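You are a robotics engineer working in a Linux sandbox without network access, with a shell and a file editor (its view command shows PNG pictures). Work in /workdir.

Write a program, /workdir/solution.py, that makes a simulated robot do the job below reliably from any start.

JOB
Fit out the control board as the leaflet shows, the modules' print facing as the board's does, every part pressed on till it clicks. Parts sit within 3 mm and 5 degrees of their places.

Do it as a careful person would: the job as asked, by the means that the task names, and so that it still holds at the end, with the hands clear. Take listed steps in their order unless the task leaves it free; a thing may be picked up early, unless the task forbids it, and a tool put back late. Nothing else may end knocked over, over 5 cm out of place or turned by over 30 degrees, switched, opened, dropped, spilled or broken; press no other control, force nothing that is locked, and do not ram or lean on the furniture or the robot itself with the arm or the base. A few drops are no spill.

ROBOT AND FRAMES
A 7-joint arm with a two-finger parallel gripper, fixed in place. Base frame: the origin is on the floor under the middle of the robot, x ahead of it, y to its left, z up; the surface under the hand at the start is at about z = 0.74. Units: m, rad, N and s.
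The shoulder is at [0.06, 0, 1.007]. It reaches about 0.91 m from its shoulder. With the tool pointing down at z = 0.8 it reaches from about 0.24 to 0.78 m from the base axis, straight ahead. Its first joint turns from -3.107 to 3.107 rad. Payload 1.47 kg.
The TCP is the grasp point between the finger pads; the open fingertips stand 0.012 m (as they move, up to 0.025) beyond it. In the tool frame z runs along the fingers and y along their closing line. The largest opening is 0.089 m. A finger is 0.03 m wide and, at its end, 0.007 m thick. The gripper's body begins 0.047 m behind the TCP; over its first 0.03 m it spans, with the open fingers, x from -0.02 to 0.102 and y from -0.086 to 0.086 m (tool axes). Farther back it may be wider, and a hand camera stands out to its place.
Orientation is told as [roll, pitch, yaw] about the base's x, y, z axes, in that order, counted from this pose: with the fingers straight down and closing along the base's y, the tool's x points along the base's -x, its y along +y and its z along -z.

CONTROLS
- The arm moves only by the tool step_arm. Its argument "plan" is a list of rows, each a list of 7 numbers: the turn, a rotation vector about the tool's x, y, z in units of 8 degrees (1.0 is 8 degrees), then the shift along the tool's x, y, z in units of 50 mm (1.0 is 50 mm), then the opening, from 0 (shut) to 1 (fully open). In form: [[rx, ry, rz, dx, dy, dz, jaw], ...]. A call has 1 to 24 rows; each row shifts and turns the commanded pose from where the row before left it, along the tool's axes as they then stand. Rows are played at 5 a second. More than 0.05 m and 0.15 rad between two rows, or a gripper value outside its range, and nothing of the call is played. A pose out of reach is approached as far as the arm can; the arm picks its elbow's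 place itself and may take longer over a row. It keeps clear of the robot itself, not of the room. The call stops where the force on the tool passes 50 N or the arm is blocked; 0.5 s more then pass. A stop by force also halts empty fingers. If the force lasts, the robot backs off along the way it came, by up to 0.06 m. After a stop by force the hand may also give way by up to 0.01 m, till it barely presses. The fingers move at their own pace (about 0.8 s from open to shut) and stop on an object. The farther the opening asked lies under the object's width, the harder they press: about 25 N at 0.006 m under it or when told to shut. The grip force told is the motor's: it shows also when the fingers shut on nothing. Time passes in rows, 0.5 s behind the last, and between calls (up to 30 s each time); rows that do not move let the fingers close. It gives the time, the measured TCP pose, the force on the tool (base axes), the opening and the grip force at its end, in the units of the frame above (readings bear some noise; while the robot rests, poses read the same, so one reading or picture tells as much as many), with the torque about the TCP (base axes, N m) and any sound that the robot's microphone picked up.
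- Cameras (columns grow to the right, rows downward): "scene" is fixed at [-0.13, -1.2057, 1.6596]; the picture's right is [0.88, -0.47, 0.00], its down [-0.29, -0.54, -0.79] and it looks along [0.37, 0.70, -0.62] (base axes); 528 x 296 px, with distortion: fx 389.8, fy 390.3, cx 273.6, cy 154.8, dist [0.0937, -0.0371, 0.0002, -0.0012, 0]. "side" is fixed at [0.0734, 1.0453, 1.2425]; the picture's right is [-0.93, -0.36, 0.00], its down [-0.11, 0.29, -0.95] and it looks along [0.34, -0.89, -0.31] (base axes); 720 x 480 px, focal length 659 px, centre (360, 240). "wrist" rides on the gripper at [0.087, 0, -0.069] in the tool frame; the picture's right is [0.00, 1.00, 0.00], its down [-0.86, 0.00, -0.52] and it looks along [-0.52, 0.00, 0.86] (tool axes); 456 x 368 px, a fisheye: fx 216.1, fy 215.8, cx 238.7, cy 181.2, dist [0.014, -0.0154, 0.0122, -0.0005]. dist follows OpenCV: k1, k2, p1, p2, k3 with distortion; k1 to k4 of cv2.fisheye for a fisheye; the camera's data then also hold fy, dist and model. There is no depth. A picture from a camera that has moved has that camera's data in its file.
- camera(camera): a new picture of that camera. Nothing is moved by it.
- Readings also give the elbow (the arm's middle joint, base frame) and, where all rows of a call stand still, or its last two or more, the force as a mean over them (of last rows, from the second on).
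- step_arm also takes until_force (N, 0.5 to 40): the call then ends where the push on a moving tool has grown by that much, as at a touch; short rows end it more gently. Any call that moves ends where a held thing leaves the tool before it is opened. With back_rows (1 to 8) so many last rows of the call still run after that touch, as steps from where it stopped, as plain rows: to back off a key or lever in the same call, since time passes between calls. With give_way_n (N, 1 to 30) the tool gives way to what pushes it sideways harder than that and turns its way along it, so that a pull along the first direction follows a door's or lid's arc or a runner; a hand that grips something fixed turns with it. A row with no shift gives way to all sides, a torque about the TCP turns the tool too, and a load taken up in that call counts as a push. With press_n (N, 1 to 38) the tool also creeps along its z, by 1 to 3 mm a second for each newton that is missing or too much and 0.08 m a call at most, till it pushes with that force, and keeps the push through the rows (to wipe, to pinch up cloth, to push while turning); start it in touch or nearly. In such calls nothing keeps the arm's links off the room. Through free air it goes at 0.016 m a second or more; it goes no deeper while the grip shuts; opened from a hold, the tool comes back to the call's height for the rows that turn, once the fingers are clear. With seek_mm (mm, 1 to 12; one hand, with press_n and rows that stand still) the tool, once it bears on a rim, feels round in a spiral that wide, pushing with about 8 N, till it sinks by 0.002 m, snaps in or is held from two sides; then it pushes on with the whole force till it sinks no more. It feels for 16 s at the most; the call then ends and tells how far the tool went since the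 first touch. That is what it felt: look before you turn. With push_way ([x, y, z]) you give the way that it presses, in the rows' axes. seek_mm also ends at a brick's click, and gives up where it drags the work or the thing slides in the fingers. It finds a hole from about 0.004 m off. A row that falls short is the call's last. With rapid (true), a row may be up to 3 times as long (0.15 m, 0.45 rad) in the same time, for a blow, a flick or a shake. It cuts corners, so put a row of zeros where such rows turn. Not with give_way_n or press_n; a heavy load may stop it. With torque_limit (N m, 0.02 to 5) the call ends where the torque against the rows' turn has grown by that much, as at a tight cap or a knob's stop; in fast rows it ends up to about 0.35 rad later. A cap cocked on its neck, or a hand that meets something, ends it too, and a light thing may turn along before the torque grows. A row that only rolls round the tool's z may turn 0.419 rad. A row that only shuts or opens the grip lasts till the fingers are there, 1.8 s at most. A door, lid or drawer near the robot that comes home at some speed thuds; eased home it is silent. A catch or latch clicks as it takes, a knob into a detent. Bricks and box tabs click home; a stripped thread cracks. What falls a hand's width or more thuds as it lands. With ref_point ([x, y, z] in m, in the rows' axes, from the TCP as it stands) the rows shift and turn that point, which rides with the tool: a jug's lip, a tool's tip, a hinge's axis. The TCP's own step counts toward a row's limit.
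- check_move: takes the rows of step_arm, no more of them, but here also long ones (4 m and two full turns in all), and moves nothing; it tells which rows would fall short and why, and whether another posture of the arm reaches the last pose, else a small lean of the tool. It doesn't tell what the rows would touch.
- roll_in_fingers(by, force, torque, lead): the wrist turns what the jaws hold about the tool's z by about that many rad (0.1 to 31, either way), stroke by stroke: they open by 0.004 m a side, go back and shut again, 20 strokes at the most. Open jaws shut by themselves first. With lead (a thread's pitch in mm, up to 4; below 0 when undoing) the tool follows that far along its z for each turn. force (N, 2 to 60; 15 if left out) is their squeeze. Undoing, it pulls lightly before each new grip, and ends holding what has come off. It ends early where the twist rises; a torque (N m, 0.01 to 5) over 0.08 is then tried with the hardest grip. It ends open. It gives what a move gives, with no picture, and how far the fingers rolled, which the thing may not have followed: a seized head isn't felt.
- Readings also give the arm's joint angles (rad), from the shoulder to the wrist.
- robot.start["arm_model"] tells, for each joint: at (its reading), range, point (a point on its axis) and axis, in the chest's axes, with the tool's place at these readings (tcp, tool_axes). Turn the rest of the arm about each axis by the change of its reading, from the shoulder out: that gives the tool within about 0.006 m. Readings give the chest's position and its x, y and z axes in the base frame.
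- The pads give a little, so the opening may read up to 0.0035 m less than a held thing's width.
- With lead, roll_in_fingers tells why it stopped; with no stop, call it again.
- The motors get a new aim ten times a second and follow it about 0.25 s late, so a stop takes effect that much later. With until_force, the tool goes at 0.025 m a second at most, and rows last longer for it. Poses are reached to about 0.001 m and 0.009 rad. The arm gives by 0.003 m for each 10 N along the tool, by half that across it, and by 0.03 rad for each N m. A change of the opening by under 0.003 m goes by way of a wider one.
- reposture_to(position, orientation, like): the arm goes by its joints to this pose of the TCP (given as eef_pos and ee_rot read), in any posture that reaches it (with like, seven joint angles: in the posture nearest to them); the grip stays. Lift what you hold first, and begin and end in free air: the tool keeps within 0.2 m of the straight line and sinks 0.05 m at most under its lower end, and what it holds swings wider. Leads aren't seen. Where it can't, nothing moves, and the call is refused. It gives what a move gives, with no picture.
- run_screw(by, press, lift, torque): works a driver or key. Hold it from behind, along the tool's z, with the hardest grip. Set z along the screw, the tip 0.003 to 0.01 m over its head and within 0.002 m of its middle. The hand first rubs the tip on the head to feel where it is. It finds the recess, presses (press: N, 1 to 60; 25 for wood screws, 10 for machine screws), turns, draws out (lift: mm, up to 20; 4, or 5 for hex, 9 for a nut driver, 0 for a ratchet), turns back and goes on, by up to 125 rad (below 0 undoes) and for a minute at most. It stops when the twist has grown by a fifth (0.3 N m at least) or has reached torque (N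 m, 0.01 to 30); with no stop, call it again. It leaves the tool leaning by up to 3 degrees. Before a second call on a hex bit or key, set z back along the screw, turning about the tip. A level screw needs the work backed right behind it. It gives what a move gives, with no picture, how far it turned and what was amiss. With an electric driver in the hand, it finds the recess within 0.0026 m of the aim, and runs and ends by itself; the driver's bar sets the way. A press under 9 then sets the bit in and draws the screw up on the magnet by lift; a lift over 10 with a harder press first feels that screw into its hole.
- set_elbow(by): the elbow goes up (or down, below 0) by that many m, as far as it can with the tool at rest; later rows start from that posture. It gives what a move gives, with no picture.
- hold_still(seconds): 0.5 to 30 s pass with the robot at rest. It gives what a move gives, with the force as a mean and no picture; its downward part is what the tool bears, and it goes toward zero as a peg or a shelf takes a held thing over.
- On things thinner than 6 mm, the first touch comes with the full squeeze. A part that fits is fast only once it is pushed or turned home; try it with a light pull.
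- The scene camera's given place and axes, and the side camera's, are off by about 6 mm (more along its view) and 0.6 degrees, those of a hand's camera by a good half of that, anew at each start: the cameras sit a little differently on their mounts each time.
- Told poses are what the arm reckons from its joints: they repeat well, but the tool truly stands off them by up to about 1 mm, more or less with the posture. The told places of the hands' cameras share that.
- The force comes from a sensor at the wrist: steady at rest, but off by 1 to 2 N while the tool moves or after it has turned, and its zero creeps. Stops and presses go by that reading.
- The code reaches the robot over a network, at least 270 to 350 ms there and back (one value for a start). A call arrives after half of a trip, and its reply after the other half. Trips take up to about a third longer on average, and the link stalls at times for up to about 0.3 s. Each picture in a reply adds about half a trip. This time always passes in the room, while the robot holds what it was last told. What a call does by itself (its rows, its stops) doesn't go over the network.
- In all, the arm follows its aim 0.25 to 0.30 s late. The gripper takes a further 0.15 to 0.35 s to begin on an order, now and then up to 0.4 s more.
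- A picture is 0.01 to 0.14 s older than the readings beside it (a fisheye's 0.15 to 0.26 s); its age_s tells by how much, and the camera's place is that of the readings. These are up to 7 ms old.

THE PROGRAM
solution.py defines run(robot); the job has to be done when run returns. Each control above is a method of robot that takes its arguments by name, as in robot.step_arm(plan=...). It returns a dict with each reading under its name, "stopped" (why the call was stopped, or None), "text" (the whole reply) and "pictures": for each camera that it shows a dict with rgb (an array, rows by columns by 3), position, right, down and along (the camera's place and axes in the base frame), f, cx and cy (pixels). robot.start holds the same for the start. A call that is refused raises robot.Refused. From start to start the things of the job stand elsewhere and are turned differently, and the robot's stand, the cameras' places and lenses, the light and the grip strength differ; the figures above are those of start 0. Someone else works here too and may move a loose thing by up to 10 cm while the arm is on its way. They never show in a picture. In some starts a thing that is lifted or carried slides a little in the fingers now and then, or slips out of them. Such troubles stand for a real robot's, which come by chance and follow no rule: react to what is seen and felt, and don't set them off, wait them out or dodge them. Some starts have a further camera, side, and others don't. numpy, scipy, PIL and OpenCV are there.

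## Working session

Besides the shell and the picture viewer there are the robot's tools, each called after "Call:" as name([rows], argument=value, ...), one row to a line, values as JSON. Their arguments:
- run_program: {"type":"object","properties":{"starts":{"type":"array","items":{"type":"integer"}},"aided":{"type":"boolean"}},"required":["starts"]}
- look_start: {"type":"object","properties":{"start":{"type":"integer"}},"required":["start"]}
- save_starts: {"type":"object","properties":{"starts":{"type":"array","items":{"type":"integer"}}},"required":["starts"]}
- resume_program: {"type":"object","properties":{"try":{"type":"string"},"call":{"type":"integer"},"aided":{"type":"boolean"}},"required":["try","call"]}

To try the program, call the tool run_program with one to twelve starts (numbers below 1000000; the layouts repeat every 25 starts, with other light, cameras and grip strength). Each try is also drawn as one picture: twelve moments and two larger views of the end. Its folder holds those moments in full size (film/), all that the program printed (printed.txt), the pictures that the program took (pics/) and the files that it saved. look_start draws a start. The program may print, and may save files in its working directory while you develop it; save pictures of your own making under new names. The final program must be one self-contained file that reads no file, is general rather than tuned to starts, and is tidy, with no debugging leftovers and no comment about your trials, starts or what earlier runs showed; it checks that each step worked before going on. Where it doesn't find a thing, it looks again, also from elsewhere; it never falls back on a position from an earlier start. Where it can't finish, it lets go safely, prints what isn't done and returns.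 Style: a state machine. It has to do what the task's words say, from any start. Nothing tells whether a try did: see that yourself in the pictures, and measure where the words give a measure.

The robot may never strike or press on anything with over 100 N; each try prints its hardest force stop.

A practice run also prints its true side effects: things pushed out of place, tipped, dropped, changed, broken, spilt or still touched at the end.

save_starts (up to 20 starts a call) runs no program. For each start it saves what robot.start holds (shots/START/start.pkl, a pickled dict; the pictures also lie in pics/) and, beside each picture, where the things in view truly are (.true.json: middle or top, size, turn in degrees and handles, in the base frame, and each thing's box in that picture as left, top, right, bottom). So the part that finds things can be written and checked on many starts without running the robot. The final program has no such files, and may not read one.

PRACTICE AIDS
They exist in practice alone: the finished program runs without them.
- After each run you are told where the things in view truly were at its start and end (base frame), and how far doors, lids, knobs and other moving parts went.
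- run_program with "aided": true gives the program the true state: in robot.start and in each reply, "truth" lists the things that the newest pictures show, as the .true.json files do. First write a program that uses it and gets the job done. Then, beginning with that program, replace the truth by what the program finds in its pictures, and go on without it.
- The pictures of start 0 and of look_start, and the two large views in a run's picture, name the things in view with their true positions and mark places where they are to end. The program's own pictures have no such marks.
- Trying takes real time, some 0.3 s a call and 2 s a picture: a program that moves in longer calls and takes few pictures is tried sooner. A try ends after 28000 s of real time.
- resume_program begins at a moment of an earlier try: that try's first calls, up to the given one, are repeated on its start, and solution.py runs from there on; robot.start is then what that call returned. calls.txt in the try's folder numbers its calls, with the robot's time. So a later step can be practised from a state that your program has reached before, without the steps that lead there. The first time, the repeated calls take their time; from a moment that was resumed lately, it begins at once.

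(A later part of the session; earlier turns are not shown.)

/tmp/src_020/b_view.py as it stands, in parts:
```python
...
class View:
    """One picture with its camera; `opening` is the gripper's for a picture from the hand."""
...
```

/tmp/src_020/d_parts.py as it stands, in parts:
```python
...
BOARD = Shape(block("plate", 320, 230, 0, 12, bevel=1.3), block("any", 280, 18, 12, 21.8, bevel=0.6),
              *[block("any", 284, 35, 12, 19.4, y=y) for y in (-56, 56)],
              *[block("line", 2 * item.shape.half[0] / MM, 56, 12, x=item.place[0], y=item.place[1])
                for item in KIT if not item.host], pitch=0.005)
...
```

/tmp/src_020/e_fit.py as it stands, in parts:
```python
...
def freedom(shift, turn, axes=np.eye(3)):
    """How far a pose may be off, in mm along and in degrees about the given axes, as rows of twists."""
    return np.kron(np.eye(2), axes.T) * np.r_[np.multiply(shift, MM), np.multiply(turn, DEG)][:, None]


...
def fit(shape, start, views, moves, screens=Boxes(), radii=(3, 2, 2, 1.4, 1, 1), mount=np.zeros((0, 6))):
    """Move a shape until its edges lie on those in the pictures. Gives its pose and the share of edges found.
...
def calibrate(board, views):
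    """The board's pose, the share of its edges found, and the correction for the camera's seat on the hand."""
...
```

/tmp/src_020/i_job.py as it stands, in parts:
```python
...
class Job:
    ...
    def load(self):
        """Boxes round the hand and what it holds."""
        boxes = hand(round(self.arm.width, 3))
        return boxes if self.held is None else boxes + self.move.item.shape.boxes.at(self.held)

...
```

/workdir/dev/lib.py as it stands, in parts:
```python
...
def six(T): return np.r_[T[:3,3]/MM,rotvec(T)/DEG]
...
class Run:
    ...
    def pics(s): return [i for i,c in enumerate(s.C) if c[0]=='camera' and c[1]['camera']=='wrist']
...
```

Call:
run_program(starts=[203,226,252,279,306,333,360,389,417,443], aided=false)

```text
start 203: the program ran to its end; ended at 1045 s after 442 calls; force stops 0; side effects: none; picture: runs/020_start203/film.png
truly, at the start (base frame, m): circuit breaker middle [0.371, 0.014, 0.775], turned 155.0 degrees; power supply middle [0.343, -0.413, 0.776], turned 77.0 degrees; logic controller middle [0.504, -0.557, 0.771], turned 55.0 degrees; input module middle [0.514, -0.396, 0.769], turned 82.0 degrees; output module middle [0.596, -0.221, 0.769], turned -114.0 degrees; terminal block middle [0.296, 0.088, 0.762], turned -112.0 degrees; terminal block middle [0.539, -0.667, 0.762], turned 116.0 degrees; terminal block middle [0.323, 0.208, 0.762], turned 25.0 degrees; fuse base middle [0.315, -0.154, 0.756], turned -154.0 degrees; relay base middle [0.722, 0.129, 0.754], turned -134.0 degrees; relay base middle [0.479, 0.324, 0.754], turned -21.0 degrees; button board middle [0.319, -0.553, 0.76], turned 169.0 degrees; terminal plug middle [0.467, 0.052, 0.752], turned 94.0 degrees; terminal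 plug middle [0.284, 0.145, 0.752], turned 119.0 degrees; memory module middle [0.464, 0.092, 0.755], turned -131.0 degrees; relay middle [0.409, 0.08, 0.76], turned -142.0 degrees
truly, at the end (base frame, m): circuit breaker middle [0.506, -0.096, 0.789], turned -90.0 degrees; power supply middle [0.506, -0.145, 0.79], turned -90.0 degrees; logic controller middle [0.506, -0.212, 0.785], turned -90.0 degrees; input module middle [0.506, -0.269, 0.783], turned -90.0 degrees; output module middle [0.506, -0.308, 0.783], turned -90.0 degrees; terminal block middle [0.394, -0.083, 0.776], turned -90.0 degrees; terminal block middle [0.394, -0.109, 0.776], turned -90.0 degrees; terminal block middle [0.394, -0.135, 0.776], turned -90.0 degrees; fuse base middle [0.394, -0.162, 0.77], turned -90.0 degrees; relay base middle [0.394, -0.197, 0.768], turned -90.0 degrees; relay base middle [0.394, -0.237, 0.768], turned -90.0 degrees; button board middle [0.394, -0.294, 0.774], turned -90.0 degrees; terminal plug middle [0.506, -0.312, 0.817], turned 90.0 degrees; terminal plug middle [0.506, -0.273, 0.817], turned -90.0 degrees; memory module middle [0.507, -0.235, 0.824], turned -89.0 degrees; relay middle [0.394, -0.237, 0.795], turned -90.0 degrees
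All 18 parts have clicked home.

start 226: the program ran to its end; ended at 1207 s after 498 calls; force stops 0; side effects: none; picture: runs/020_start226/film.png
truly, at the start (base frame, m): circuit breaker middle [0.512, 0.661, 0.775], turned 95.0 degrees; power supply middle [0.769, 0.158, 0.776], turned 40.0 degrees; logic controller middle [0.741, -0.194, 0.771], turned 132.0 degrees; input module middle [0.658, -0.164, 0.769], turned 133.0 degrees; output module middle [0.361, 0.117, 0.769], turned -99.0 degrees; terminal block middle [0.53, 0.387, 0.762], turned 27.0 degrees; terminal block middle [0.653, 0.005, 0.762], turned -32.0 degrees; terminal block middle [0.469, 0.038, 0.762], turned -71.0 degrees; fuse base middle [0.453, 0.519, 0.756], turned -144.0 degrees; relay base middle [0.293, 0.324, 0.754], turned -154.0 degrees; relay base middle [0.36, 0.273, 0.754], turned 119.0 degrees; button board middle [0.556, -0.088, 0.76], turned -43.0 degrees; terminal plug middle [0.23, 0.455, 0.752], turned -101.0 degrees; terminal plug middle [0.722, 0.196, 0.752], turned 21.0 degrees; memory module middle [0.094, 0.445, 0.755], turned 24.0 degrees; relay middle [0.207, 0.649, 0.76], turned 2.0 degrees
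truly, at the end (base frame, m): circuit breaker middle [0.497, 0.29, 0.789], turned -45.0 degrees; power supply middle [0.531, 0.255, 0.79], turned -45.0 degrees; logic controller middle [0.578, 0.208, 0.785], turned -45.0 degrees; input module middle [0.619, 0.167, 0.783], turned -45.0 degrees; output module middle [0.646, 0.14, 0.783], turned -45.0 degrees; terminal block middle [0.408, 0.22, 0.776], turned -45.0 degrees; terminal block middle [0.426, 0.202, 0.776], turned -45.0 degrees; terminal block middle [0.445, 0.183, 0.776], turned -45.0 degrees; fuse base middle [0.464, 0.164, 0.77], turned -45.0 degrees; relay base middle [0.488, 0.14, 0.768], turned -45.0 degrees; relay base middle [0.517, 0.111, 0.768], turned -45.0 degrees; button board middle [0.557, 0.071, 0.774], turned -45.0 degrees; terminal plug middle [0.649, 0.138, 0.817], turned -45.0 degrees; terminal plug middle [0.622, 0.165, 0.817], turned 135.0 degrees; memory module middle [0.595, 0.192, 0.824], turned -45.0 degrees; relay middle [0.517, 0.112, 0.795], turned 135.0 degrees
All 18 parts have clicked home.

start 252: the program ran to its end; ended at 1130 s after 480 calls; force stops 0; side effects: none; picture: runs/020_start252/film.png
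truly, at the start (base frame, m): circuit breaker middle [0.22, 0.498, 0.775], turned -65.0 degrees; power supply middle [0.853, -0.204, 0.776], turned 5.0 degrees; logic controller middle [0.763, 0.129, 0.771], turned 27.0 degrees; input module middle [0.638, -0.173, 0.769], turned -148.0 degrees; output module middle [0.7, -0.019, 0.769], turned 102.0 degrees; terminal block middle [0.233, 0.377, 0.762], turned -45.0 degrees; terminal block middle [0.86, -0.119, 0.762], turned -121.0 degrees; terminal block middle [0.402, 0.069, 0.762], turned 28.0 degrees; fuse base middle [0.22, 0.295, 0.756], turned -124.0 degrees; relay base middle [0.396, 0.62, 0.754], turned -175.0 degrees; relay base middle [0.247, 0.638, 0.754], turned -14.0 degrees; button board middle [0.522, -0.034, 0.76], turned 143.0 degrees; terminal plug middle [0.53, 0.446, 0.752], turned -113.0 degrees; terminal plug middle [0.643, 0.322, 0.752], turned -36.0 degrees; memory module middle [0.352, 0.401, 0.755], turned -140.0 degrees; relay middle [0.183, 0.348, 0.76], turned -124.0 degrees
truly, at the end (base frame, m): circuit breaker middle [0.497, 0.289, 0.789], turned -45.0 degrees; power supply middle [0.531, 0.255, 0.79], turned -45.0 degrees; logic controller middle [0.579, 0.208, 0.785], turned -45.0 degrees; input module middle [0.619, 0.167, 0.783], turned -45.0 degrees; output module middle [0.646, 0.14, 0.783], turned -45.0 degrees; terminal block middle [0.408, 0.22, 0.776], turned -45.0 degrees; terminal block middle [0.426, 0.202, 0.776], turned -45.0 degrees; terminal block middle [0.444, 0.183, 0.776], turned -45.0 degrees; fuse base middle [0.464, 0.164, 0.77], turned -45.0 degrees; relay base middle [0.488, 0.14, 0.768], turned -45.0 degrees; relay base middle [0.516, 0.112, 0.768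], turned -45.0 degrees; button board middle [0.557, 0.071, 0.775], turned -45.0 degrees; terminal plug middle [0.649, 0.138, 0.817], turned 135.0 degrees; terminal plug middle [0.622, 0.165, 0.817], turned -46.0 degrees; memory module middle [0.596, 0.192, 0.824], turned 135.0 degrees; relay middle [0.489, 0.14, 0.795], turned -45.0 degrees
All 18 parts have clicked home.

start 279: the program ran to its end; ended at 1522 s after 636 calls; force stops 0; side effects: none; picture: runs/020_start279/film.png
truly, at the start (base frame, m): circuit breaker middle [0.336, 0.783, 0.775], turned -41.0 degrees; power supply middle [0.803, -0.084, 0.776], turned -145.0 degrees; logic controller middle [0.666, -0.002, 0.771], turned 165.0 degrees; input module middle [0.777, 0.156, 0.769], turned -149.0 degrees; output module middle [0.396, 0.155, 0.769], turned 111.0 degrees; terminal block middle [0.437, 0.633, 0.762], turned -86.0 degrees; terminal block middle [0.513, 0.06, 0.762], turned 111.0 degrees; terminal block middle [0.603, 0.392, 0.762], turned 156.0 degrees; fuse base middle [0.282, 0.489, 0.756], turned -78.0 degrees; relay base middle [0.241, 0.302, 0.754], turned -59.0 degrees; relay base middle [0.303, 0.276, 0.754], turned -35.0 degrees; button board middle [0.752, 0.051, 0.76], turned -123.0 degrees; terminal plug middle [0.094, 0.421, 0.752], turned -119.0 degrees; terminal plug middle [0.222, 0.649, 0.752], turned -48.0 degrees; memory module middle [0.419, 0.413, 0.755], turned -45.0 degrees; relay middle [0.354, 0.366, 0.755], turned -105.0 degrees
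truly, at the end (base frame, m): circuit breaker middle [0.496, 0.361, 0.789], turned -45.0 degrees; power supply middle [0.531, 0.326, 0.79], turned -45.0 degrees; logic controller middle [0.578, 0.279, 0.785], turned -45.0 degrees; input module middle [0.619, 0.238, 0.783], turned -45.0 degrees; output module middle [0.646, 0.211, 0.783], turned -45.0 degrees; terminal block middle [0.408, 0.291, 0.776], turned -45.0 degrees; terminal block middle [0.426, 0.272, 0.776], turned -45.0 degrees; terminal block middle [0.445, 0.254, 0.776], turned -44.0 degrees; fuse base middle [0.464, 0.235, 0.77], turned -45.0 degrees; relay base middle [0.488, 0.21, 0.768], turned -45.0 degrees; relay base middle [0.517, 0.182, 0.768], turned -45.0 degrees; button board middle [0.557, 0.142, 0.774], turned -45.0 degrees; terminal plug middle [0.622, 0.235, 0.817], turned -45.0 degrees; terminal plug middle [0.649, 0.209, 0.817], turned 135.0 degrees; memory module middle [0.594, 0.262, 0.824], turned 135.0 degrees; relay middle [0.517, 0.182, 0.795], turned 134.0 degrees
All 18 parts have clicked home.

start 306: the program ran to its end; ended at 1314 s after 556 calls; force stops 0; side effects: none; picture: runs/020_start306/film.png
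truly, at the start (base frame, m): circuit breaker middle [0.368, 0.427, 0.775], turned 122.0 degrees; power supply middle [0.764, 0.072, 0.776], turned -139.0 degrees; logic controller middle [0.785, -0.009, 0.771], turned 53.0 degrees; input module middle [0.837, 0.124, 0.769], turned 108.0 degrees; output module middle [0.694, 0.146, 0.769], turned -123.0 degrees; terminal block middle [0.221, 0.371, 0.762], turned 167.0 degrees; terminal block middle [0.689, 0.002, 0.762], turned 143.0 degrees; terminal block middle [0.293, 0.572, 0.762], turned -92.0 degrees; fuse base middle [0.498, 0.549, 0.756], turned 125.0 degrees; relay base middle [0.327, 0.482, 0.754], turned 160.0 degrees; relay base middle [0.298, 0.348, 0.754], turned -145.0 degrees; button board middle [0.564, 0.003, 0.76], turned -3.0 degrees; terminal plug middle [0.48, 0.45, 0.747], turned 139.0 degrees; terminal plug middle [0.719, 0.293, 0.752], turned -123.0 degrees; memory module middle [0.339, 0.732, 0.755], turned -65.0 degrees; relay middle [0.193, 0.499, 0.76], turned -123.0 degrees
truly, at the end (base frame, m): circuit breaker middle [0.496, 0.361, 0.789], turned -45.0 degrees; power supply middle [0.531, 0.326, 0.79], turned -45.0 degrees; logic controller middle [0.578, 0.279, 0.785], turned -45.0 degrees; input module middle [0.619, 0.238, 0.783], turned -45.0 degrees; output module middle [0.646, 0.211, 0.783], turned -45.0 degrees; terminal block middle [0.408, 0.291, 0.776], turned -45.0 degrees; terminal block middle [0.426, 0.272, 0.776], turned -45.0 degrees; terminal block middle [0.445, 0.254, 0.776], turned -45.0 degrees; fuse base middle [0.464, 0.235, 0.77], turned -45.0 degrees; relay base middle [0.488, 0.21, 0.768], turned -45.0 degrees; relay base middle [0.517, 0.182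, 0.768], turned -45.0 degrees; button board middle [0.557, 0.142, 0.774], turned -45.0 degrees; terminal plug middle [0.649, 0.208, 0.817], turned 135.0 degrees; terminal plug middle [0.622, 0.235, 0.817], turned -46.0 degrees; memory module middle [0.595, 0.263, 0.824], turned -45.0 degrees; relay middle [0.517, 0.183, 0.795], turned -45.0 degrees
All 18 parts have clicked home.

start 333: the program ran to its end; ended at 1132 s after 471 calls; force stops 0; side effects: none; picture: runs/020_start333/film.png
truly, at the start (base frame, m): circuit breaker middle [0.239, 0.354, 0.775], turned 61.0 degrees; power supply middle [0.907, 0.049, 0.776], turned -28.0 degrees; logic controller middle [0.575, 0.037, 0.771], turned -83.0 degrees; input module middle [0.842, 0.108, 0.769], turned -92.0 degrees; output module middle [0.74, -0.114, 0.769], turned -142.0 degrees; terminal block middle [0.314, 0.373, 0.762], turned 88.0 degrees; terminal block middle [0.629, -0.029, 0.762], turned -22.0 degrees; terminal block middle [0.151, 0.406, 0.762], turned -35.0 degrees; fuse base middle [0.247, 0.746, 0.756], turned 131.0 degrees; relay base middle [0.244, 0.55, 0.754], turned -116.0 degrees; relay base middle [0.145, 0.552, 0.754], turned -134.0 degrees; button board middle [0.758, -0.016, 0.76], turned 167.0 degrees; terminal plug middle [0.188, 0.611, 0.752], turned -101.0 degrees; terminal plug middle [0.325, 0.479, 0.752], turned -35.0 degrees; memory module middle [0.524, 0.499, 0.755], turned 73.0 degrees; relay middle [0.359, 0.711, 0.76], turned -94.0 degrees
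truly, at the end (base frame, m): circuit breaker middle [0.461, 0.396, 0.789], turned -45.0 degrees; power supply middle [0.496, 0.361, 0.79], turned -45.0 degrees; logic controller middle [0.543, 0.314, 0.785], turned -45.0 degrees; input module middle [0.584, 0.273, 0.783], turned -45.0 degrees; output module middle [0.611, 0.246, 0.783], turned -45.0 degrees; terminal block middle [0.372, 0.326, 0.776], turned -45.0 degrees; terminal block middle [0.391, 0.308, 0.776], turned -45.0 degrees; terminal block middle [0.409, 0.289, 0.776], turned -45.0 degrees; fuse base middle [0.428, 0.27, 0.77], turned -45.0 degrees; relay base middle [0.453, 0.246, 0.768], turned -45.0 degrees; relay base middle [0.481, 0.217, 0.768], turned -45.0 degrees; button board middle [0.522, 0.177, 0.774], turned -45.0 degrees; terminal plug middle [0.588, 0.271, 0.817], turned -45.0 degrees; terminal plug middle [0.614, 0.244, 0.817], turned 135.0 degrees; memory module middle [0.559, 0.299, 0.824], turned 135.0 degrees; relay middle [0.453, 0.246, 0.795], turned -45.0 degrees
All 18 parts have clicked home.

start 360: the program ran to its end; ended at 4321 s after 1822 calls; force stops 0; side effects: none; picture: runs/020_start360/film.png
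truly, at the start (base frame, m): circuit breaker middle [0.41, 0.408, 0.775], turned 28.0 degrees; power supply middle [0.333, -0.197, 0.776], turned -97.0 degrees; logic controller middle [0.497, -0.329, 0.771], turned -21.0 degrees; input module middle [0.421, -0.152, 0.769], turned 138.0 degrees; output module middle [0.71, -0.174, 0.769], turned 15.0 degrees; terminal block middle [0.625, 0.152, 0.762], turned 178.0 degrees; terminal block middle [0.618, -0.151, 0.762], turned 146.0 degrees; terminal block middle [0.315, 0.213, 0.762], turned 49.0 degrees; fuse base middle [0.376, 0.286, 0.756], turned -143.0 degrees; relay base middle [0.334, 0.549, 0.754], turned -15.0 degrees; relay base middle [0.502, 0.633, 0.754], turned 151.0 degrees; button board middle [0.313, -0.039, 0.76], turned 179.0 degrees; terminal plug middle [0.475, 0.419, 0.752], turned -47.0 degrees; terminal plug middle [0.498, 0.335, 0.752], turned 3.0 degrees; memory module middle [0.434, 0.482, 0.755], turned -178.0 degrees; relay middle [0.699, 0.473, 0.76], turned -40.0 degrees
truly, at the end (base frame, m): circuit breaker middle [0.556, 0.204, 0.789], turned -90.0 degrees; power supply middle [0.556, 0.156, 0.79], turned -90.0 degrees; logic controller middle [0.555, 0.09, 0.785], turned -90.0 degrees; input module middle [0.556, 0.031, 0.783], turned -90.0 degrees; output module middle [0.556, -0.007, 0.783], turned -90.0 degrees; terminal block middle [0.444, 0.217, 0.776], turned -90.0 degrees; terminal block middle [0.444, 0.191, 0.776], turned -91.0 degrees; terminal block middle [0.444, 0.165, 0.776], turned -90.0 degrees; fuse base middle [0.444, 0.137, 0.77], turned -89.0 degrees; relay base middle [0.444, 0.103, 0.768], turned -90.0 degrees; relay base middle [0.444, 0.064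, 0.768], turned -90.0 degrees; button board middle [0.444, 0.006, 0.775], turned -90.0 degrees; terminal plug middle [0.557, 0.027, 0.817], turned -89.0 degrees; terminal plug middle [0.556, -0.01, 0.817], turned 90.0 degrees; memory module middle [0.479, 0.338, 0.755], turned -141.0 degrees; relay middle [0.444, 0.065, 0.795], turned -90.0 degrees
Not done: the memory module is not mounted; it could not be gripped and pressed home.

start 389: the program ran to its end; ended at 981 s after 426 calls; force stops 0; side effects: none; picture: runs/020_start389/film.png
truly, at the start (base frame, m): circuit breaker middle [0.242, 0.315, 0.775], turned -102.0 degrees; power supply middle [0.582, 0.427, 0.776], turned 21.0 degrees; logic controller middle [0.711, -0.132, 0.771], turned -72.0 degrees; input module middle [0.81, 0.006, 0.769], turned 100.0 degrees; output module middle [0.595, -0.038, 0.769], turned -130.0 degrees; terminal block middle [0.255, 0.422, 0.762], turned 117.0 degrees; terminal block middle [0.546, 0.045, 0.762], turned -154.0 degrees; terminal block middle [0.308, 0.383, 0.762], turned 151.0 degrees; fuse base middle [0.476, 0.643, 0.756], turned -84.0 degrees; relay base middle [0.122, 0.466, 0.754], turned -8.0 degrees; relay base middle [0.335, 0.24, 0.754], turned -42.0 degrees; button board middle [0.73, 0.09, 0.76], turned -122.0 degrees; terminal plug middle [0.14, 0.551, 0.752], turned -137.0 degrees; terminal plug middle [0.486, 0.442, 0.752], turned -44.0 degrees; memory module middle [0.325, 0.673, 0.755], turned 1.0 degrees; relay middle [0.421, 0.431, 0.76], turned 28.0 degrees
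truly, at the end (base frame, m): circuit breaker middle [0.496, 0.361, 0.789], turned -45.0 degrees; power supply middle [0.531, 0.326, 0.79], turned -45.0 degrees; logic controller middle [0.578, 0.279, 0.785], turned -45.0 degrees; input module middle [0.619, 0.238, 0.783], turned -45.0 degrees; output module middle [0.646, 0.211, 0.783], turned -45.0 degrees; terminal block middle [0.408, 0.291, 0.776], turned -45.0 degrees; terminal block middle [0.426, 0.272, 0.776], turned -45.0 degrees; terminal block middle [0.445, 0.254, 0.776], turned -45.0 degrees; fuse base middle [0.464, 0.235, 0.77], turned -45.0 degrees; relay base middle [0.488, 0.21, 0.768], turned -45.0 degrees; relay base middle [0.516, 0.182, 0.768], turned -45.0 degrees; button board middle [0.557, 0.142, 0.774], turned -45.0 degrees; terminal plug middle [0.622, 0.235, 0.817], turned -45.0 degrees; terminal plug middle [0.649, 0.209, 0.817], turned -45.0 degrees; memory module middle [0.595, 0.263, 0.824], turned -45.0 degrees; relay middle [0.489, 0.211, 0.795], turned 135.0 degrees
All 18 parts have clicked home.

start 417: the program ran to its end; ended at 1119 s after 491 calls; force stops 0; side effects: none; picture: runs/020_start417/film.png
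truly, at the start (base frame, m): circuit breaker middle [0.423, 0.2, 0.775], turned -174.0 degrees; power supply middle [0.532, -0.345, 0.776], turned -3.0 degrees; logic controller middle [0.296, -0.355, 0.771], turned -65.0 degrees; input module middle [0.525, -0.515, 0.769], turned 167.0 degrees; output module middle [0.62, -0.353, 0.769], turned 157.0 degrees; terminal block middle [0.334, 0.081, 0.762], turned 109.0 degrees; terminal block middle [0.464, -0.35, 0.762], turned 61.0 degrees; terminal block middle [0.314, -0.094, 0.762], turned -150.0 degrees; fuse base middle [0.717, 0.194, 0.756], turned 158.0 degrees; relay base middle [0.418, 0.039, 0.754], turned 126.0 degrees; relay base middle [0.484, 0.264, 0.754], turned 99.0 degrees; button board middle [0.434, -0.523, 0.76], turned -158.0 degrees; terminal plug middle [0.668, 0.13, 0.752], turned -126.0 degrees; terminal plug middle [0.469, 0.134, 0.752], turned 106.0 degrees; memory module middle [0.31, 0.176, 0.755], turned -153.0 degrees; relay middle [0.488, 0.084, 0.76], turned 103.0 degrees
truly, at the end (base frame, m): circuit breaker middle [0.506, -0.047, 0.789], turned -90.0 degrees; power supply middle [0.506, -0.095, 0.79], turned -90.0 degrees; logic controller middle [0.506, -0.162, 0.785], turned -90.0 degrees; input module middle [0.506, -0.22, 0.783], turned -90.0 degrees; output module middle [0.506, -0.258, 0.783], turned -90.0 degrees; terminal block middle [0.394, -0.033, 0.776], turned -90.0 degrees; terminal block middle [0.394, -0.058, 0.776], turned -90.0 degrees; terminal block middle [0.394, -0.085, 0.776], turned -90.0 degrees; fuse base middle [0.394, -0.112, 0.77], turned -90.0 degrees; relay base middle [0.394, -0.147, 0.768], turned -90.0 degrees; relay base middle [0.394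, -0.187, 0.768], turned -90.0 degrees; button board middle [0.394, -0.244, 0.774], turned -90.0 degrees; terminal plug middle [0.506, -0.262, 0.817], turned -90.0 degrees; terminal plug middle [0.506, -0.224, 0.817], turned 90.0 degrees; memory module middle [0.507, -0.185, 0.824], turned -89.0 degrees; relay middle [0.394, -0.147, 0.795], turned 90.0 degrees
All 18 parts have clicked home.

start 443: the program ran to its end; ended at 1066 s after 462 calls; force stops 0; side effects: none; picture: runs/020_start443/film.png
truly, at the start (base frame, m): circuit breaker middle [0.361, 0.459, 0.775], turned 17.0 degrees; power supply middle [0.83, -0.095, 0.776], turned -157.0 degrees; logic controller middle [0.71, 0.004, 0.771], turned -104.0 degrees; input module middle [0.811, 0.115, 0.769], turned 7.0 degrees; output module middle [0.485, 0.068, 0.769], turned 142.0 degrees; terminal block middle [0.337, 0.233, 0.762], turned -64.0 degrees; terminal block middle [0.613, 0.034, 0.762], turned -31.0 degrees; terminal block middle [0.216, 0.315, 0.762], turned 5.0 degrees; fuse base middle [0.265, 0.502, 0.756], turned 119.0 degrees; relay base middle [0.582, 0.418, 0.754], turned 8.0 degrees; relay base middle [0.415, 0.672, 0.754], turned 125.0 degrees; button board middle [0.856, 0.262, 0.76], turned 155.0 degrees; terminal plug middle [0.206, 0.676, 0.752], turned 144.0 degrees; terminal plug middle [0.728, 0.285, 0.752], turned -30.0 degrees; memory module middle [0.424, 0.412, 0.745], turned -56.0 degrees; relay middle [0.204, 0.524, 0.76], turned -72.0 degrees
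truly, at the end (base frame, m): circuit breaker middle [0.496, 0.361, 0.789], turned -45.0 degrees; power supply middle [0.531, 0.326, 0.79], turned -45.0 degrees; logic controller middle [0.578, 0.279, 0.785], turned -45.0 degrees; input module middle [0.619, 0.238, 0.783], turned -45.0 degrees; output module middle [0.646, 0.211, 0.783], turned -45.0 degrees; terminal block middle [0.408, 0.291, 0.776], turned -46.0 degrees; terminal block middle [0.426, 0.273, 0.776], turned -45.0 degrees; terminal block middle [0.445, 0.254, 0.776], turned -45.0 degrees; fuse base middle [0.464, 0.235, 0.77], turned -45.0 degrees; relay base middle [0.488, 0.211, 0.768], turned -45.0 degrees; relay base middle [0.517, 0.182, 0.768], turned -45.0 degrees; button board middle [0.557, 0.142, 0.774], turned -45.0 degrees; terminal plug middle [0.65, 0.208, 0.817], turned 135.0 degrees; terminal plug middle [0.622, 0.235, 0.817], turned 135.0 degrees; memory module middle [0.595, 0.263, 0.824], turned -44.0 degrees; relay middle [0.488, 0.21, 0.795], turned -45.0 degrees
All 18 parts have clicked home.
```

```bash
cd /workdir/runs/020_start360; ls; ls pics | wc -l; ls pics | head -6; head -c 900 calls.txt; echo; grep -n "press_n" calls.txt | cut -c1-60,200-420 | head -40
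```

```text
calls.txt
film
film.png
pics
printed.txt
solution.py
1274
000_scene.json
000_scene.png
000_side.json
000_side.png
000_wrist.json
000_wrist.png
1 2.9 s reposture_to
2 3.2 s camera
3 7.2 s reposture_to
4 7.5 s camera
5 10.9 s reposture_to
6 11.2 s camera
7 13.8 s reposture_to
8 14.1 s camera
9 16.0 s reposture_to
10 16.2 s camera
11 19.3 s reposture_to
12 19.6 s camera
13 21.3 s reposture_to
14 21.6 s camera
15 24.5 s reposture_to
16 24.8 s camera
17 27.3 s reposture_to
18 27.6 s camera
19 29.4 s reposture_to
20 29.7 s camera
21 31.9 s reposture_to
22 32.2 s camera
23 35.1 s reposture_to
24 35.4 s camera
25 37.5 s reposture_to
26 37.8 s camera
27 41.5 s reposture_to
28 41.8 s camera
29 43.9 s reposture_to
30 44.1 s camera
31 77.6 s reposture_to
32 80.9 s reposture_to
33 81.2 s camera
34 84.8 s reposture_to
35 85.1 s camera
36 88.6 s reposture_to
37 88.9 s camera
38 122.3 s reposture_to
39 125.7 s reposture_to
40 126.0 s camera
41 129.2 s reposture_to
42 129.5 s camera
43 132.8 s reposture_to
44 133.1 s camera
45 151.4 s reposture
```

View /workdir/runs/020_start360/film.png

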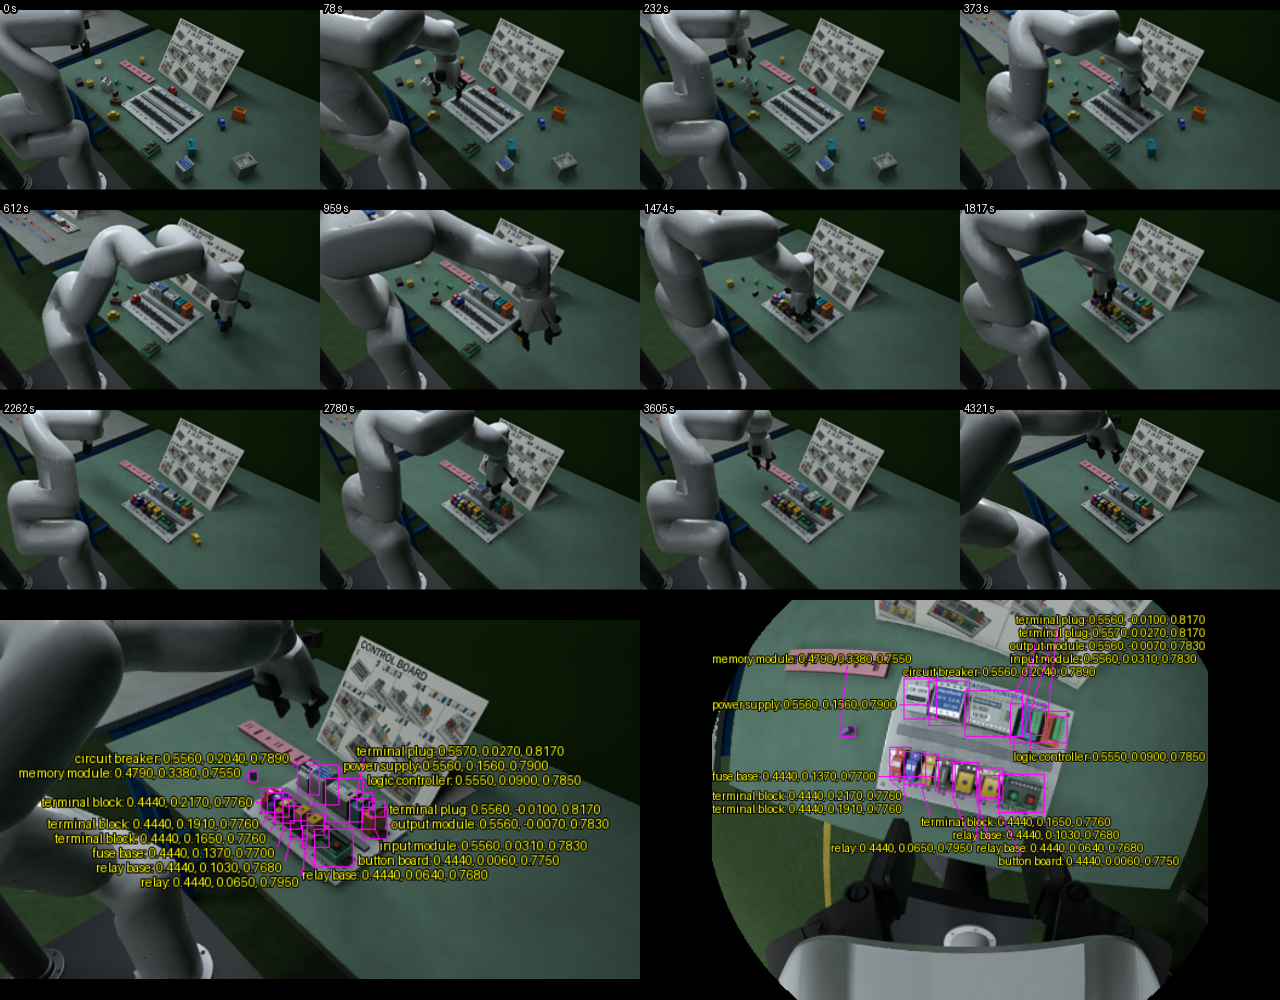

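```bash
cd /workdir/runs/020_start360; ls pics | sed -n 7,14p; cat pics/001_wrist.json; echo; cat /workdir/dev/t_sv.py; python - <<'EOF'
L=[l.split() for l in open('calls.txt')]
s=''.join({'reposture_to':'R','camera':'c','step_arm':'s'}.get(l[3].rstrip(':,'),'?') for l in L)
for i in range(0,len(s),150): print(i,L[i][1],s[i:i+150])
print({' '.join(l[3:])[:80] for l in L})
EOF
```

```text
002_wrist.json
002_wrist.png
005_wrist.json
005_wrist.png
007_wrist.json
007_wrist.png
010_wrist.json
010_wrist.png

exec(open('/workdir/dev/lib.py').read())
from multiprocessing import Pool
class J(Job):
    def __init__(s,V,B,pal):
        A=Arm.__init__; Arm.__init__=lambda s,r:None; Job.__init__(s,None); Arm.__init__=A
        s.room.board=B; s.palette=pal; s.first_views=V[:3]; s.V=V[3:]; s.room.leaflet=s.finder(V[:3]).leaflet(B).frame
    def look_from(s,t): return s.V
def one(n):
    if n.isdigit(): V,B,Fs,pal=survey(int(n)); th=truth(int(n))
    else: r=Run(n); V=[r.view(i) for i in r.pics()[:11 if n<"019" else 15]]; B=r.S[max(r.S)]['board']; pal=r.pal; th=sum((r.C[i][2].get('truth') or [] for i in r.pics()[:11 if n<"019" else 15]),[])
    j=J(V,B,pal); j.survey(); out=[]; C=np.array([t['centre'] for t in th if 'centre' in t])
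    for i,it in enumerate(KIT):
        if it in j.room.loose:
            f=j.room.loose[it]; c=apply(f,it.shape.middle); d=np.linalg.norm(C-c,axis=1).min()
            if d>.003 and i<15: out.append('%s ERR %.0f'%(it.name[:9],d/MM))
        else: out.append('%s hint %s'%(it.name[:9],it in j.hints and ('%.0f'%(np.linalg.norm(C-j.hints[it],axis=1).min()/MM),apply(inv(B),j.hints[it])//MM)))
    return n,out
if __name__=='__main__':
    N=sum(([a] if a.isdigit() else [f.split('/')[2] for f in sorted(glob.glob(f'../runs/{a}/calls.pkl'))] for a in sys.argv[1:]),[])
    for n,o in Pool(2,maxtasksperchild=1).map(one,N,1):
        if o: print(n,*o)
0 2.9 RcRcRcRcRcRcRcRcRcRcRcRcRcRcRcRRcRcRcRRcRcRcRRcRcRcRcssRRcRcRcRcRcRcRcRcRcscsssRcscssssssssRRcscssssRcscsssssRcscsssRcscsssssssRcscsssRcscsssssRRcssRc
150 429.3 RcRcRcRcRcRcRcRcRcRcRcRcRcRcRcRRRcscsssRcscsssssRRcRRcscsssRcscsssssRRcRcscsssRcscsssssRcRcssRcRcRcRcRcRcRcRRcRcRcscssssRRcssRRcsRcscsssRcRcRcRRcRcRcR
300 783.0 cRcRcRcRcRcRRcRcRcRcRcRcRcscsssRcscsssssRRcsRcscsssRcRcRcRRcRcRcRcRcRcRcscsssRcscssRRcsRcscsssRcRcRcRRcRcRcRcRcRcRcscsssRcscssssssRcRcssRcRcRcRcRcRcRc
450 1165.5 RcRcRcscsssRcscsssssRcRRcRcRcRcRcRcRcRcRcRcscssssRcscssssssRcscsssRcscsssRcRRcscsssRcscssssssRcscssssRcscsssssssRcscssssssRcscsssRcscsssssRcscsssRcscs
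600 1558.3 ssssRcscsssRcscssssssRRcssRcRcRcRcRcRcRcRcRcscssssRcscsssssssRcscsssRRcscsssRcscsssRcscssssssRcscsssRcscsssssRcRcRcRcRcRcRcRcRcRRcRcRcRcRcRRRcRcRcRcRc
750 1946.5 RcscssssRRRRcscsssRRcRcRcRRRcRcRcRcRcRcRcRcRcRRRcRcRcRcRcRcRcscsssRcscsssssRcscsssRcscsssssRcRcRcRcRcRcRcRcRcRRcRRcRRcRcRcRcRcRcRcRcRcRcRcRcRcRcRcRRcR
900 2282.9 cRcRRRcRcRcRcRcRcRcscsssRcscssssssRRcssRcRcRcRRRcRcRcRcRcRcscsssRRcscssssssRRcRcRcRcRcRcRRRcRcRcRcRcRcscsssRRcscssRcscssRRcscssRcscssRcscsssRcRcRcRcRc
1050 2586.1 RcRcRcRcscsssRcscssRcscssRRcscssssssRcscssssssRcscsssRcRcRcRcRcRcRcRcRcscsssRcscssRcscssRRcscssssssRcscssssssRcscsssRcRcRcRcRcRcRcRcRcscsssRcscssRcscs
1200 2940.0 sRRcscssRcscssRcscsssRcRcRcRcRcRcRcRcRcscsssRcscssRcscssRRcscssRcscssRcscsssRcRcRcRcRcRcRcRcRcscsssRcscssssssRcscssssssRRcscssRcscssRcscsssRcRcRcRcRcR
1350 3255.4 cRcRcRcscsssRcscssRcscssRRcscssRcscssRcscsssRcRcRcRcRcRcRcRcRcscsssRcscssRcscssRRcscssRcscssRcscsssRcRcRcRcRcRcRcRcRcscsssRcscssRcscssRRcscssRcscssRcs
1500 3552.9 csssRcRcRcRcRcRcRcRcRcscsssRcscssRcscssRRcscssssssRcscssRcscsssRcRcRcRcRcRcRcRcRcscsssRcscssRcscssRRcscssRcscssRcscsssRcRcRcRcRcRcRcRcRcscsssRcscssRcs
1650 3880.2 cssRRcscssRcscssRcscsssRcRcRcRcRcRcRcRcRcRcRcRcRcRcRRcRcRcRcRcRcscsssRRcRcRcRRRcRcRcRcRcRcssRcRcRcRRRcRcRcRcRcRcscsssRcscsssRcssRcRcRcRcRcRcRcRcRcscss
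1800 4278.2 sRRcscssssssRRcRcRcR
{'camera', 'reposture_to', 'step_arm'}cat: pics/001_wrist.json: No such file or directory
```

```bash
cd /workdir/runs/020_start360; python - <<'EOF'
import cv2,glob,numpy as np
F=sorted(glob.glob('pics/*_wrist.png'))
cv2.imwrite('/tmp/a.png',np.vstack([np.hstack([cv2.imread(F[i]) for i in r]) for r in ((1,2,3),(9,12,17))]))
EOF
```

```text
(no output)
```

View /tmp/a.png

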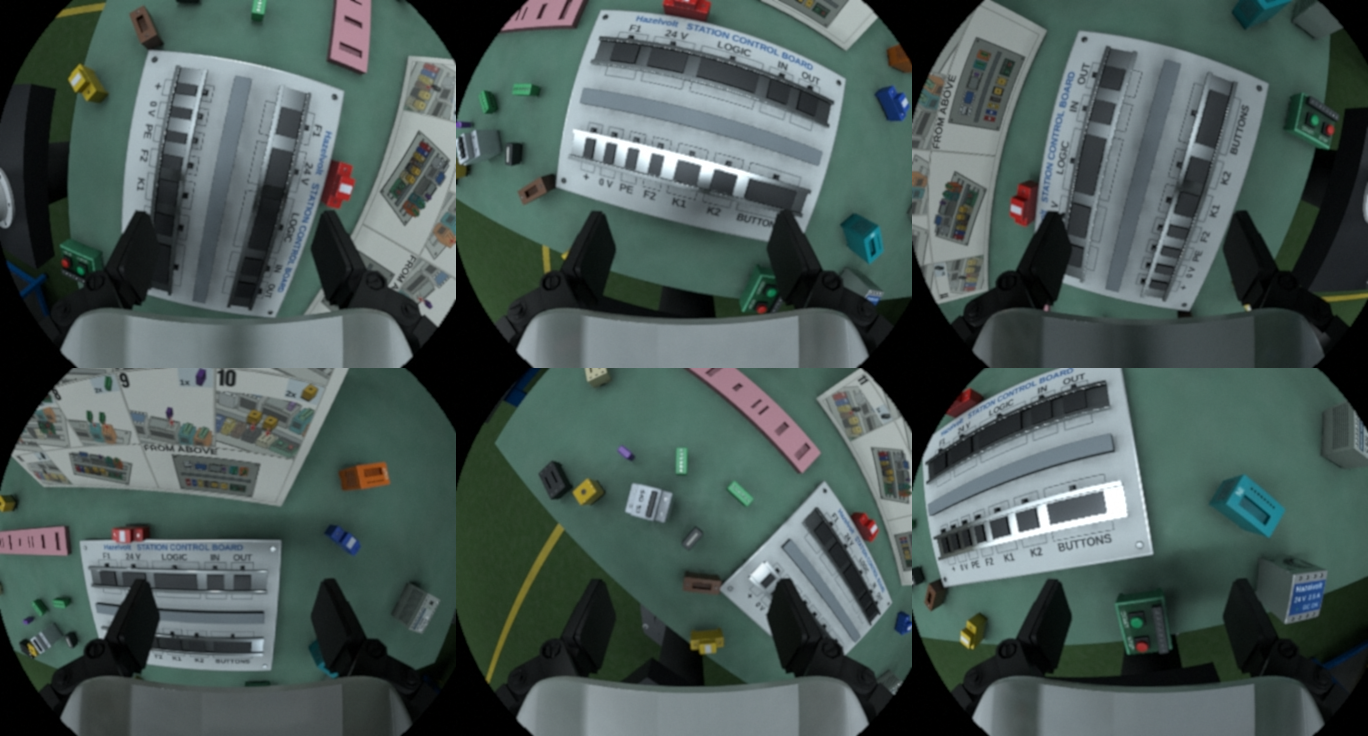

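```bash
cd /workdir/dev; export OMP_NUM_THREADS=1; cat ../runs/020_start360/pics/002_wrist.json | tr -d ' \n'; echo; cat > pics.py <<'EOF'
exec(open('/workdir/dev/lib.py').read())
import json
def pic(f):
    p=json.load(open(f.replace('.png','.json'))); p['rgb']=cv2.imread(f)[...,::-1].copy(); return p
def wfiles(run): return sorted(glob.glob(glob.glob('/workdir/runs/'+run)[0]+'/pics/*_wrist.png'),key=lambda f:int(f.split('/')[-1].split('_')[0]))[1:]
EOF
cat > t_c2.py <<'EOF'
exec(open('/workdir/dev/pics.py').read())
for d in sorted(glob.glob('/workdir/runs/'+sys.argv[1])):
    run=d.split('/')[-1]; V=[View(pic(f),.0888) for f in wfiles(run)[:15]]; views=V[:3]
    match, board = max(map(sight_board, views), key=lambda s: s[0])
    b1 = fit(BOARD, board, views, freedom((20, 20, 0), (0, 0, 5)), radii=(8, 6, 4, 3))[0]
    b2,found,C=calibrate(b1,views); b3,f3,C3=calibrate(b2,V)
    print(run,'%.2f'%match,six(board)[[0,1,5]],six(b1)[[0,1,5]],'\n   ',six(b2)[[0,1,2,5]],'%.2f'%found,six(C),'\n   ',six(b3)[[0,1,2,5]],'%.2f'%f3,six(C3))
EOF
python t_c2.py '020*'
```

```text
{"position":[0.5044,0.1815,0.9792],"right":[0.9778,0.2096,-0.0003],"down":[0.2056,-0.9593,0.1936],"along":[0.0402,-0.1893,-0.9811],"f":216.1,"cx":238.7,"cy":181.2,"fy":215.8,"dist":[0.014,-0.0154,0.0122,-0.0005],"model":"fisheye","age_s":0.211}
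020_start203 0.50 [ 455. -200.  -90.] [ 449.73 -202.24  -89.66] 
    [ 449.27 -200.86  739.99  -90.15] 0.82 [ 2.55  0.16 -8.89 -0.19 -0.01  0.17] 
    [ 449.45 -200.87  739.99  -90.08] 0.77 [ 2.62  0.04 -8.68 -0.2  -0.05  0.1 ]
020_start226 0.52 [535. 180. -45.] [533.52 176.61 -45.04] 
    [530.46 176.63 740.   -44.99] 0.74 [ 1.57  1.48  7.51  0.11  0.19 -0.05] 
    [530.51 176.57 740.01 -45.07] 0.68 [ 1.85  1.11  7.47 -0.01  0.13  0.03]
020_start252 0.51 [525. 175. -45.] [525.72 175.89 -45.02] 
    [525.62 176.45 740.   -44.4 ] 0.43 [-2.32 -0.95 -0.99 -0.13  0.57 -0.63] 
    [530.07 176.01 740.   -44.88] 0.71 [ 3.33  1.36 -0.75  0.01  0.23 -0.21]
020_start279 0.48 [530. 245. -45.] [530.9  242.93 -44.78] 
    [528.93 247.72 739.99 -44.9 ] 0.76 [ 0.43 -2.96 -8.54 -0.2   0.08  0.1 ] 
    [528.96 247.67 739.99 -44.96] 0.69 [ 0.83 -3.08 -8.37 -0.26 -0.    0.15]
020_start306 0.51 [535. 245. -45.] [531.04 246.37 -45.17] 
    [530.94 246.73 740.   -45.06] 0.75 [ 0.22  1.93 -3.61  0.23 -0.06 -0.2 ] 
    [531.05 246.84 739.99 -44.99] 0.69 [ 0.33  1.75 -3.62  0.19 -0.1  -0.28]
020_start333 0.54 [500. 285. -45.] [496.1  284.27 -45.21] 
    [494.8  283.6  740.01 -44.87] 0.74 [ 0.5   0.66  8.21  0.01 -0.14 -0.14] 
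    [494.96 283.6  740.02 -45.  ] 0.71 [ 0.57  0.64  8.32  0.02 -0.14 -0.04]
020_start360 0.50 [510. 105. -90.] [506.83 105.99 -90.08] 
    [505.78 104.99 740.   -89.91] 0.47 [-2.29  0.72 -1.25 -0.28  0.56  0.02] 
    [502.13 101.1  739.99 -89.88] 0.49 [-0.25  4.82 -0.7  -0.35  0.65 -0.01]
020_start389 0.52 [530. 245. -45.] [529.99 245.16 -45.2 ] 
    [530.07 247.75 739.99 -45.12] 0.72 [ 0.6  -1.68 -7.41 -0.15  0.28 -0.01] 
    [530.27 247.92 739.98 -44.96] 0.64 [ 0.4  -1.82 -7.17 -0.18  0.33 -0.17]
020_start417 0.53 [ 455. -150.  -90.] [ 452.05 -149.64  -89.82] 
    [ 451.04 -150.18  740.    -89.86] 0.78 [ 1.82  2.47 -3.17 -0.11 -0.07 -0.12] 
    [ 451.06 -150.37  739.99  -89.99] 0.74 [ 2.37  2.57 -3.19 -0.07 -0.18  0.  ]
020_start443 0.52 [535. 250. -45.] [530.39 250.05 -45.37] 
    [530.58 246.86 740.   -45.07] 0.80 [ 0.66  3.2  -0.08  0.02  0.43 -0.05] 
    [530.59 246.85 740.   -45.  ] 0.75 [ 0.73  3.36  0.07  0.06  0.42 -0.15]
```

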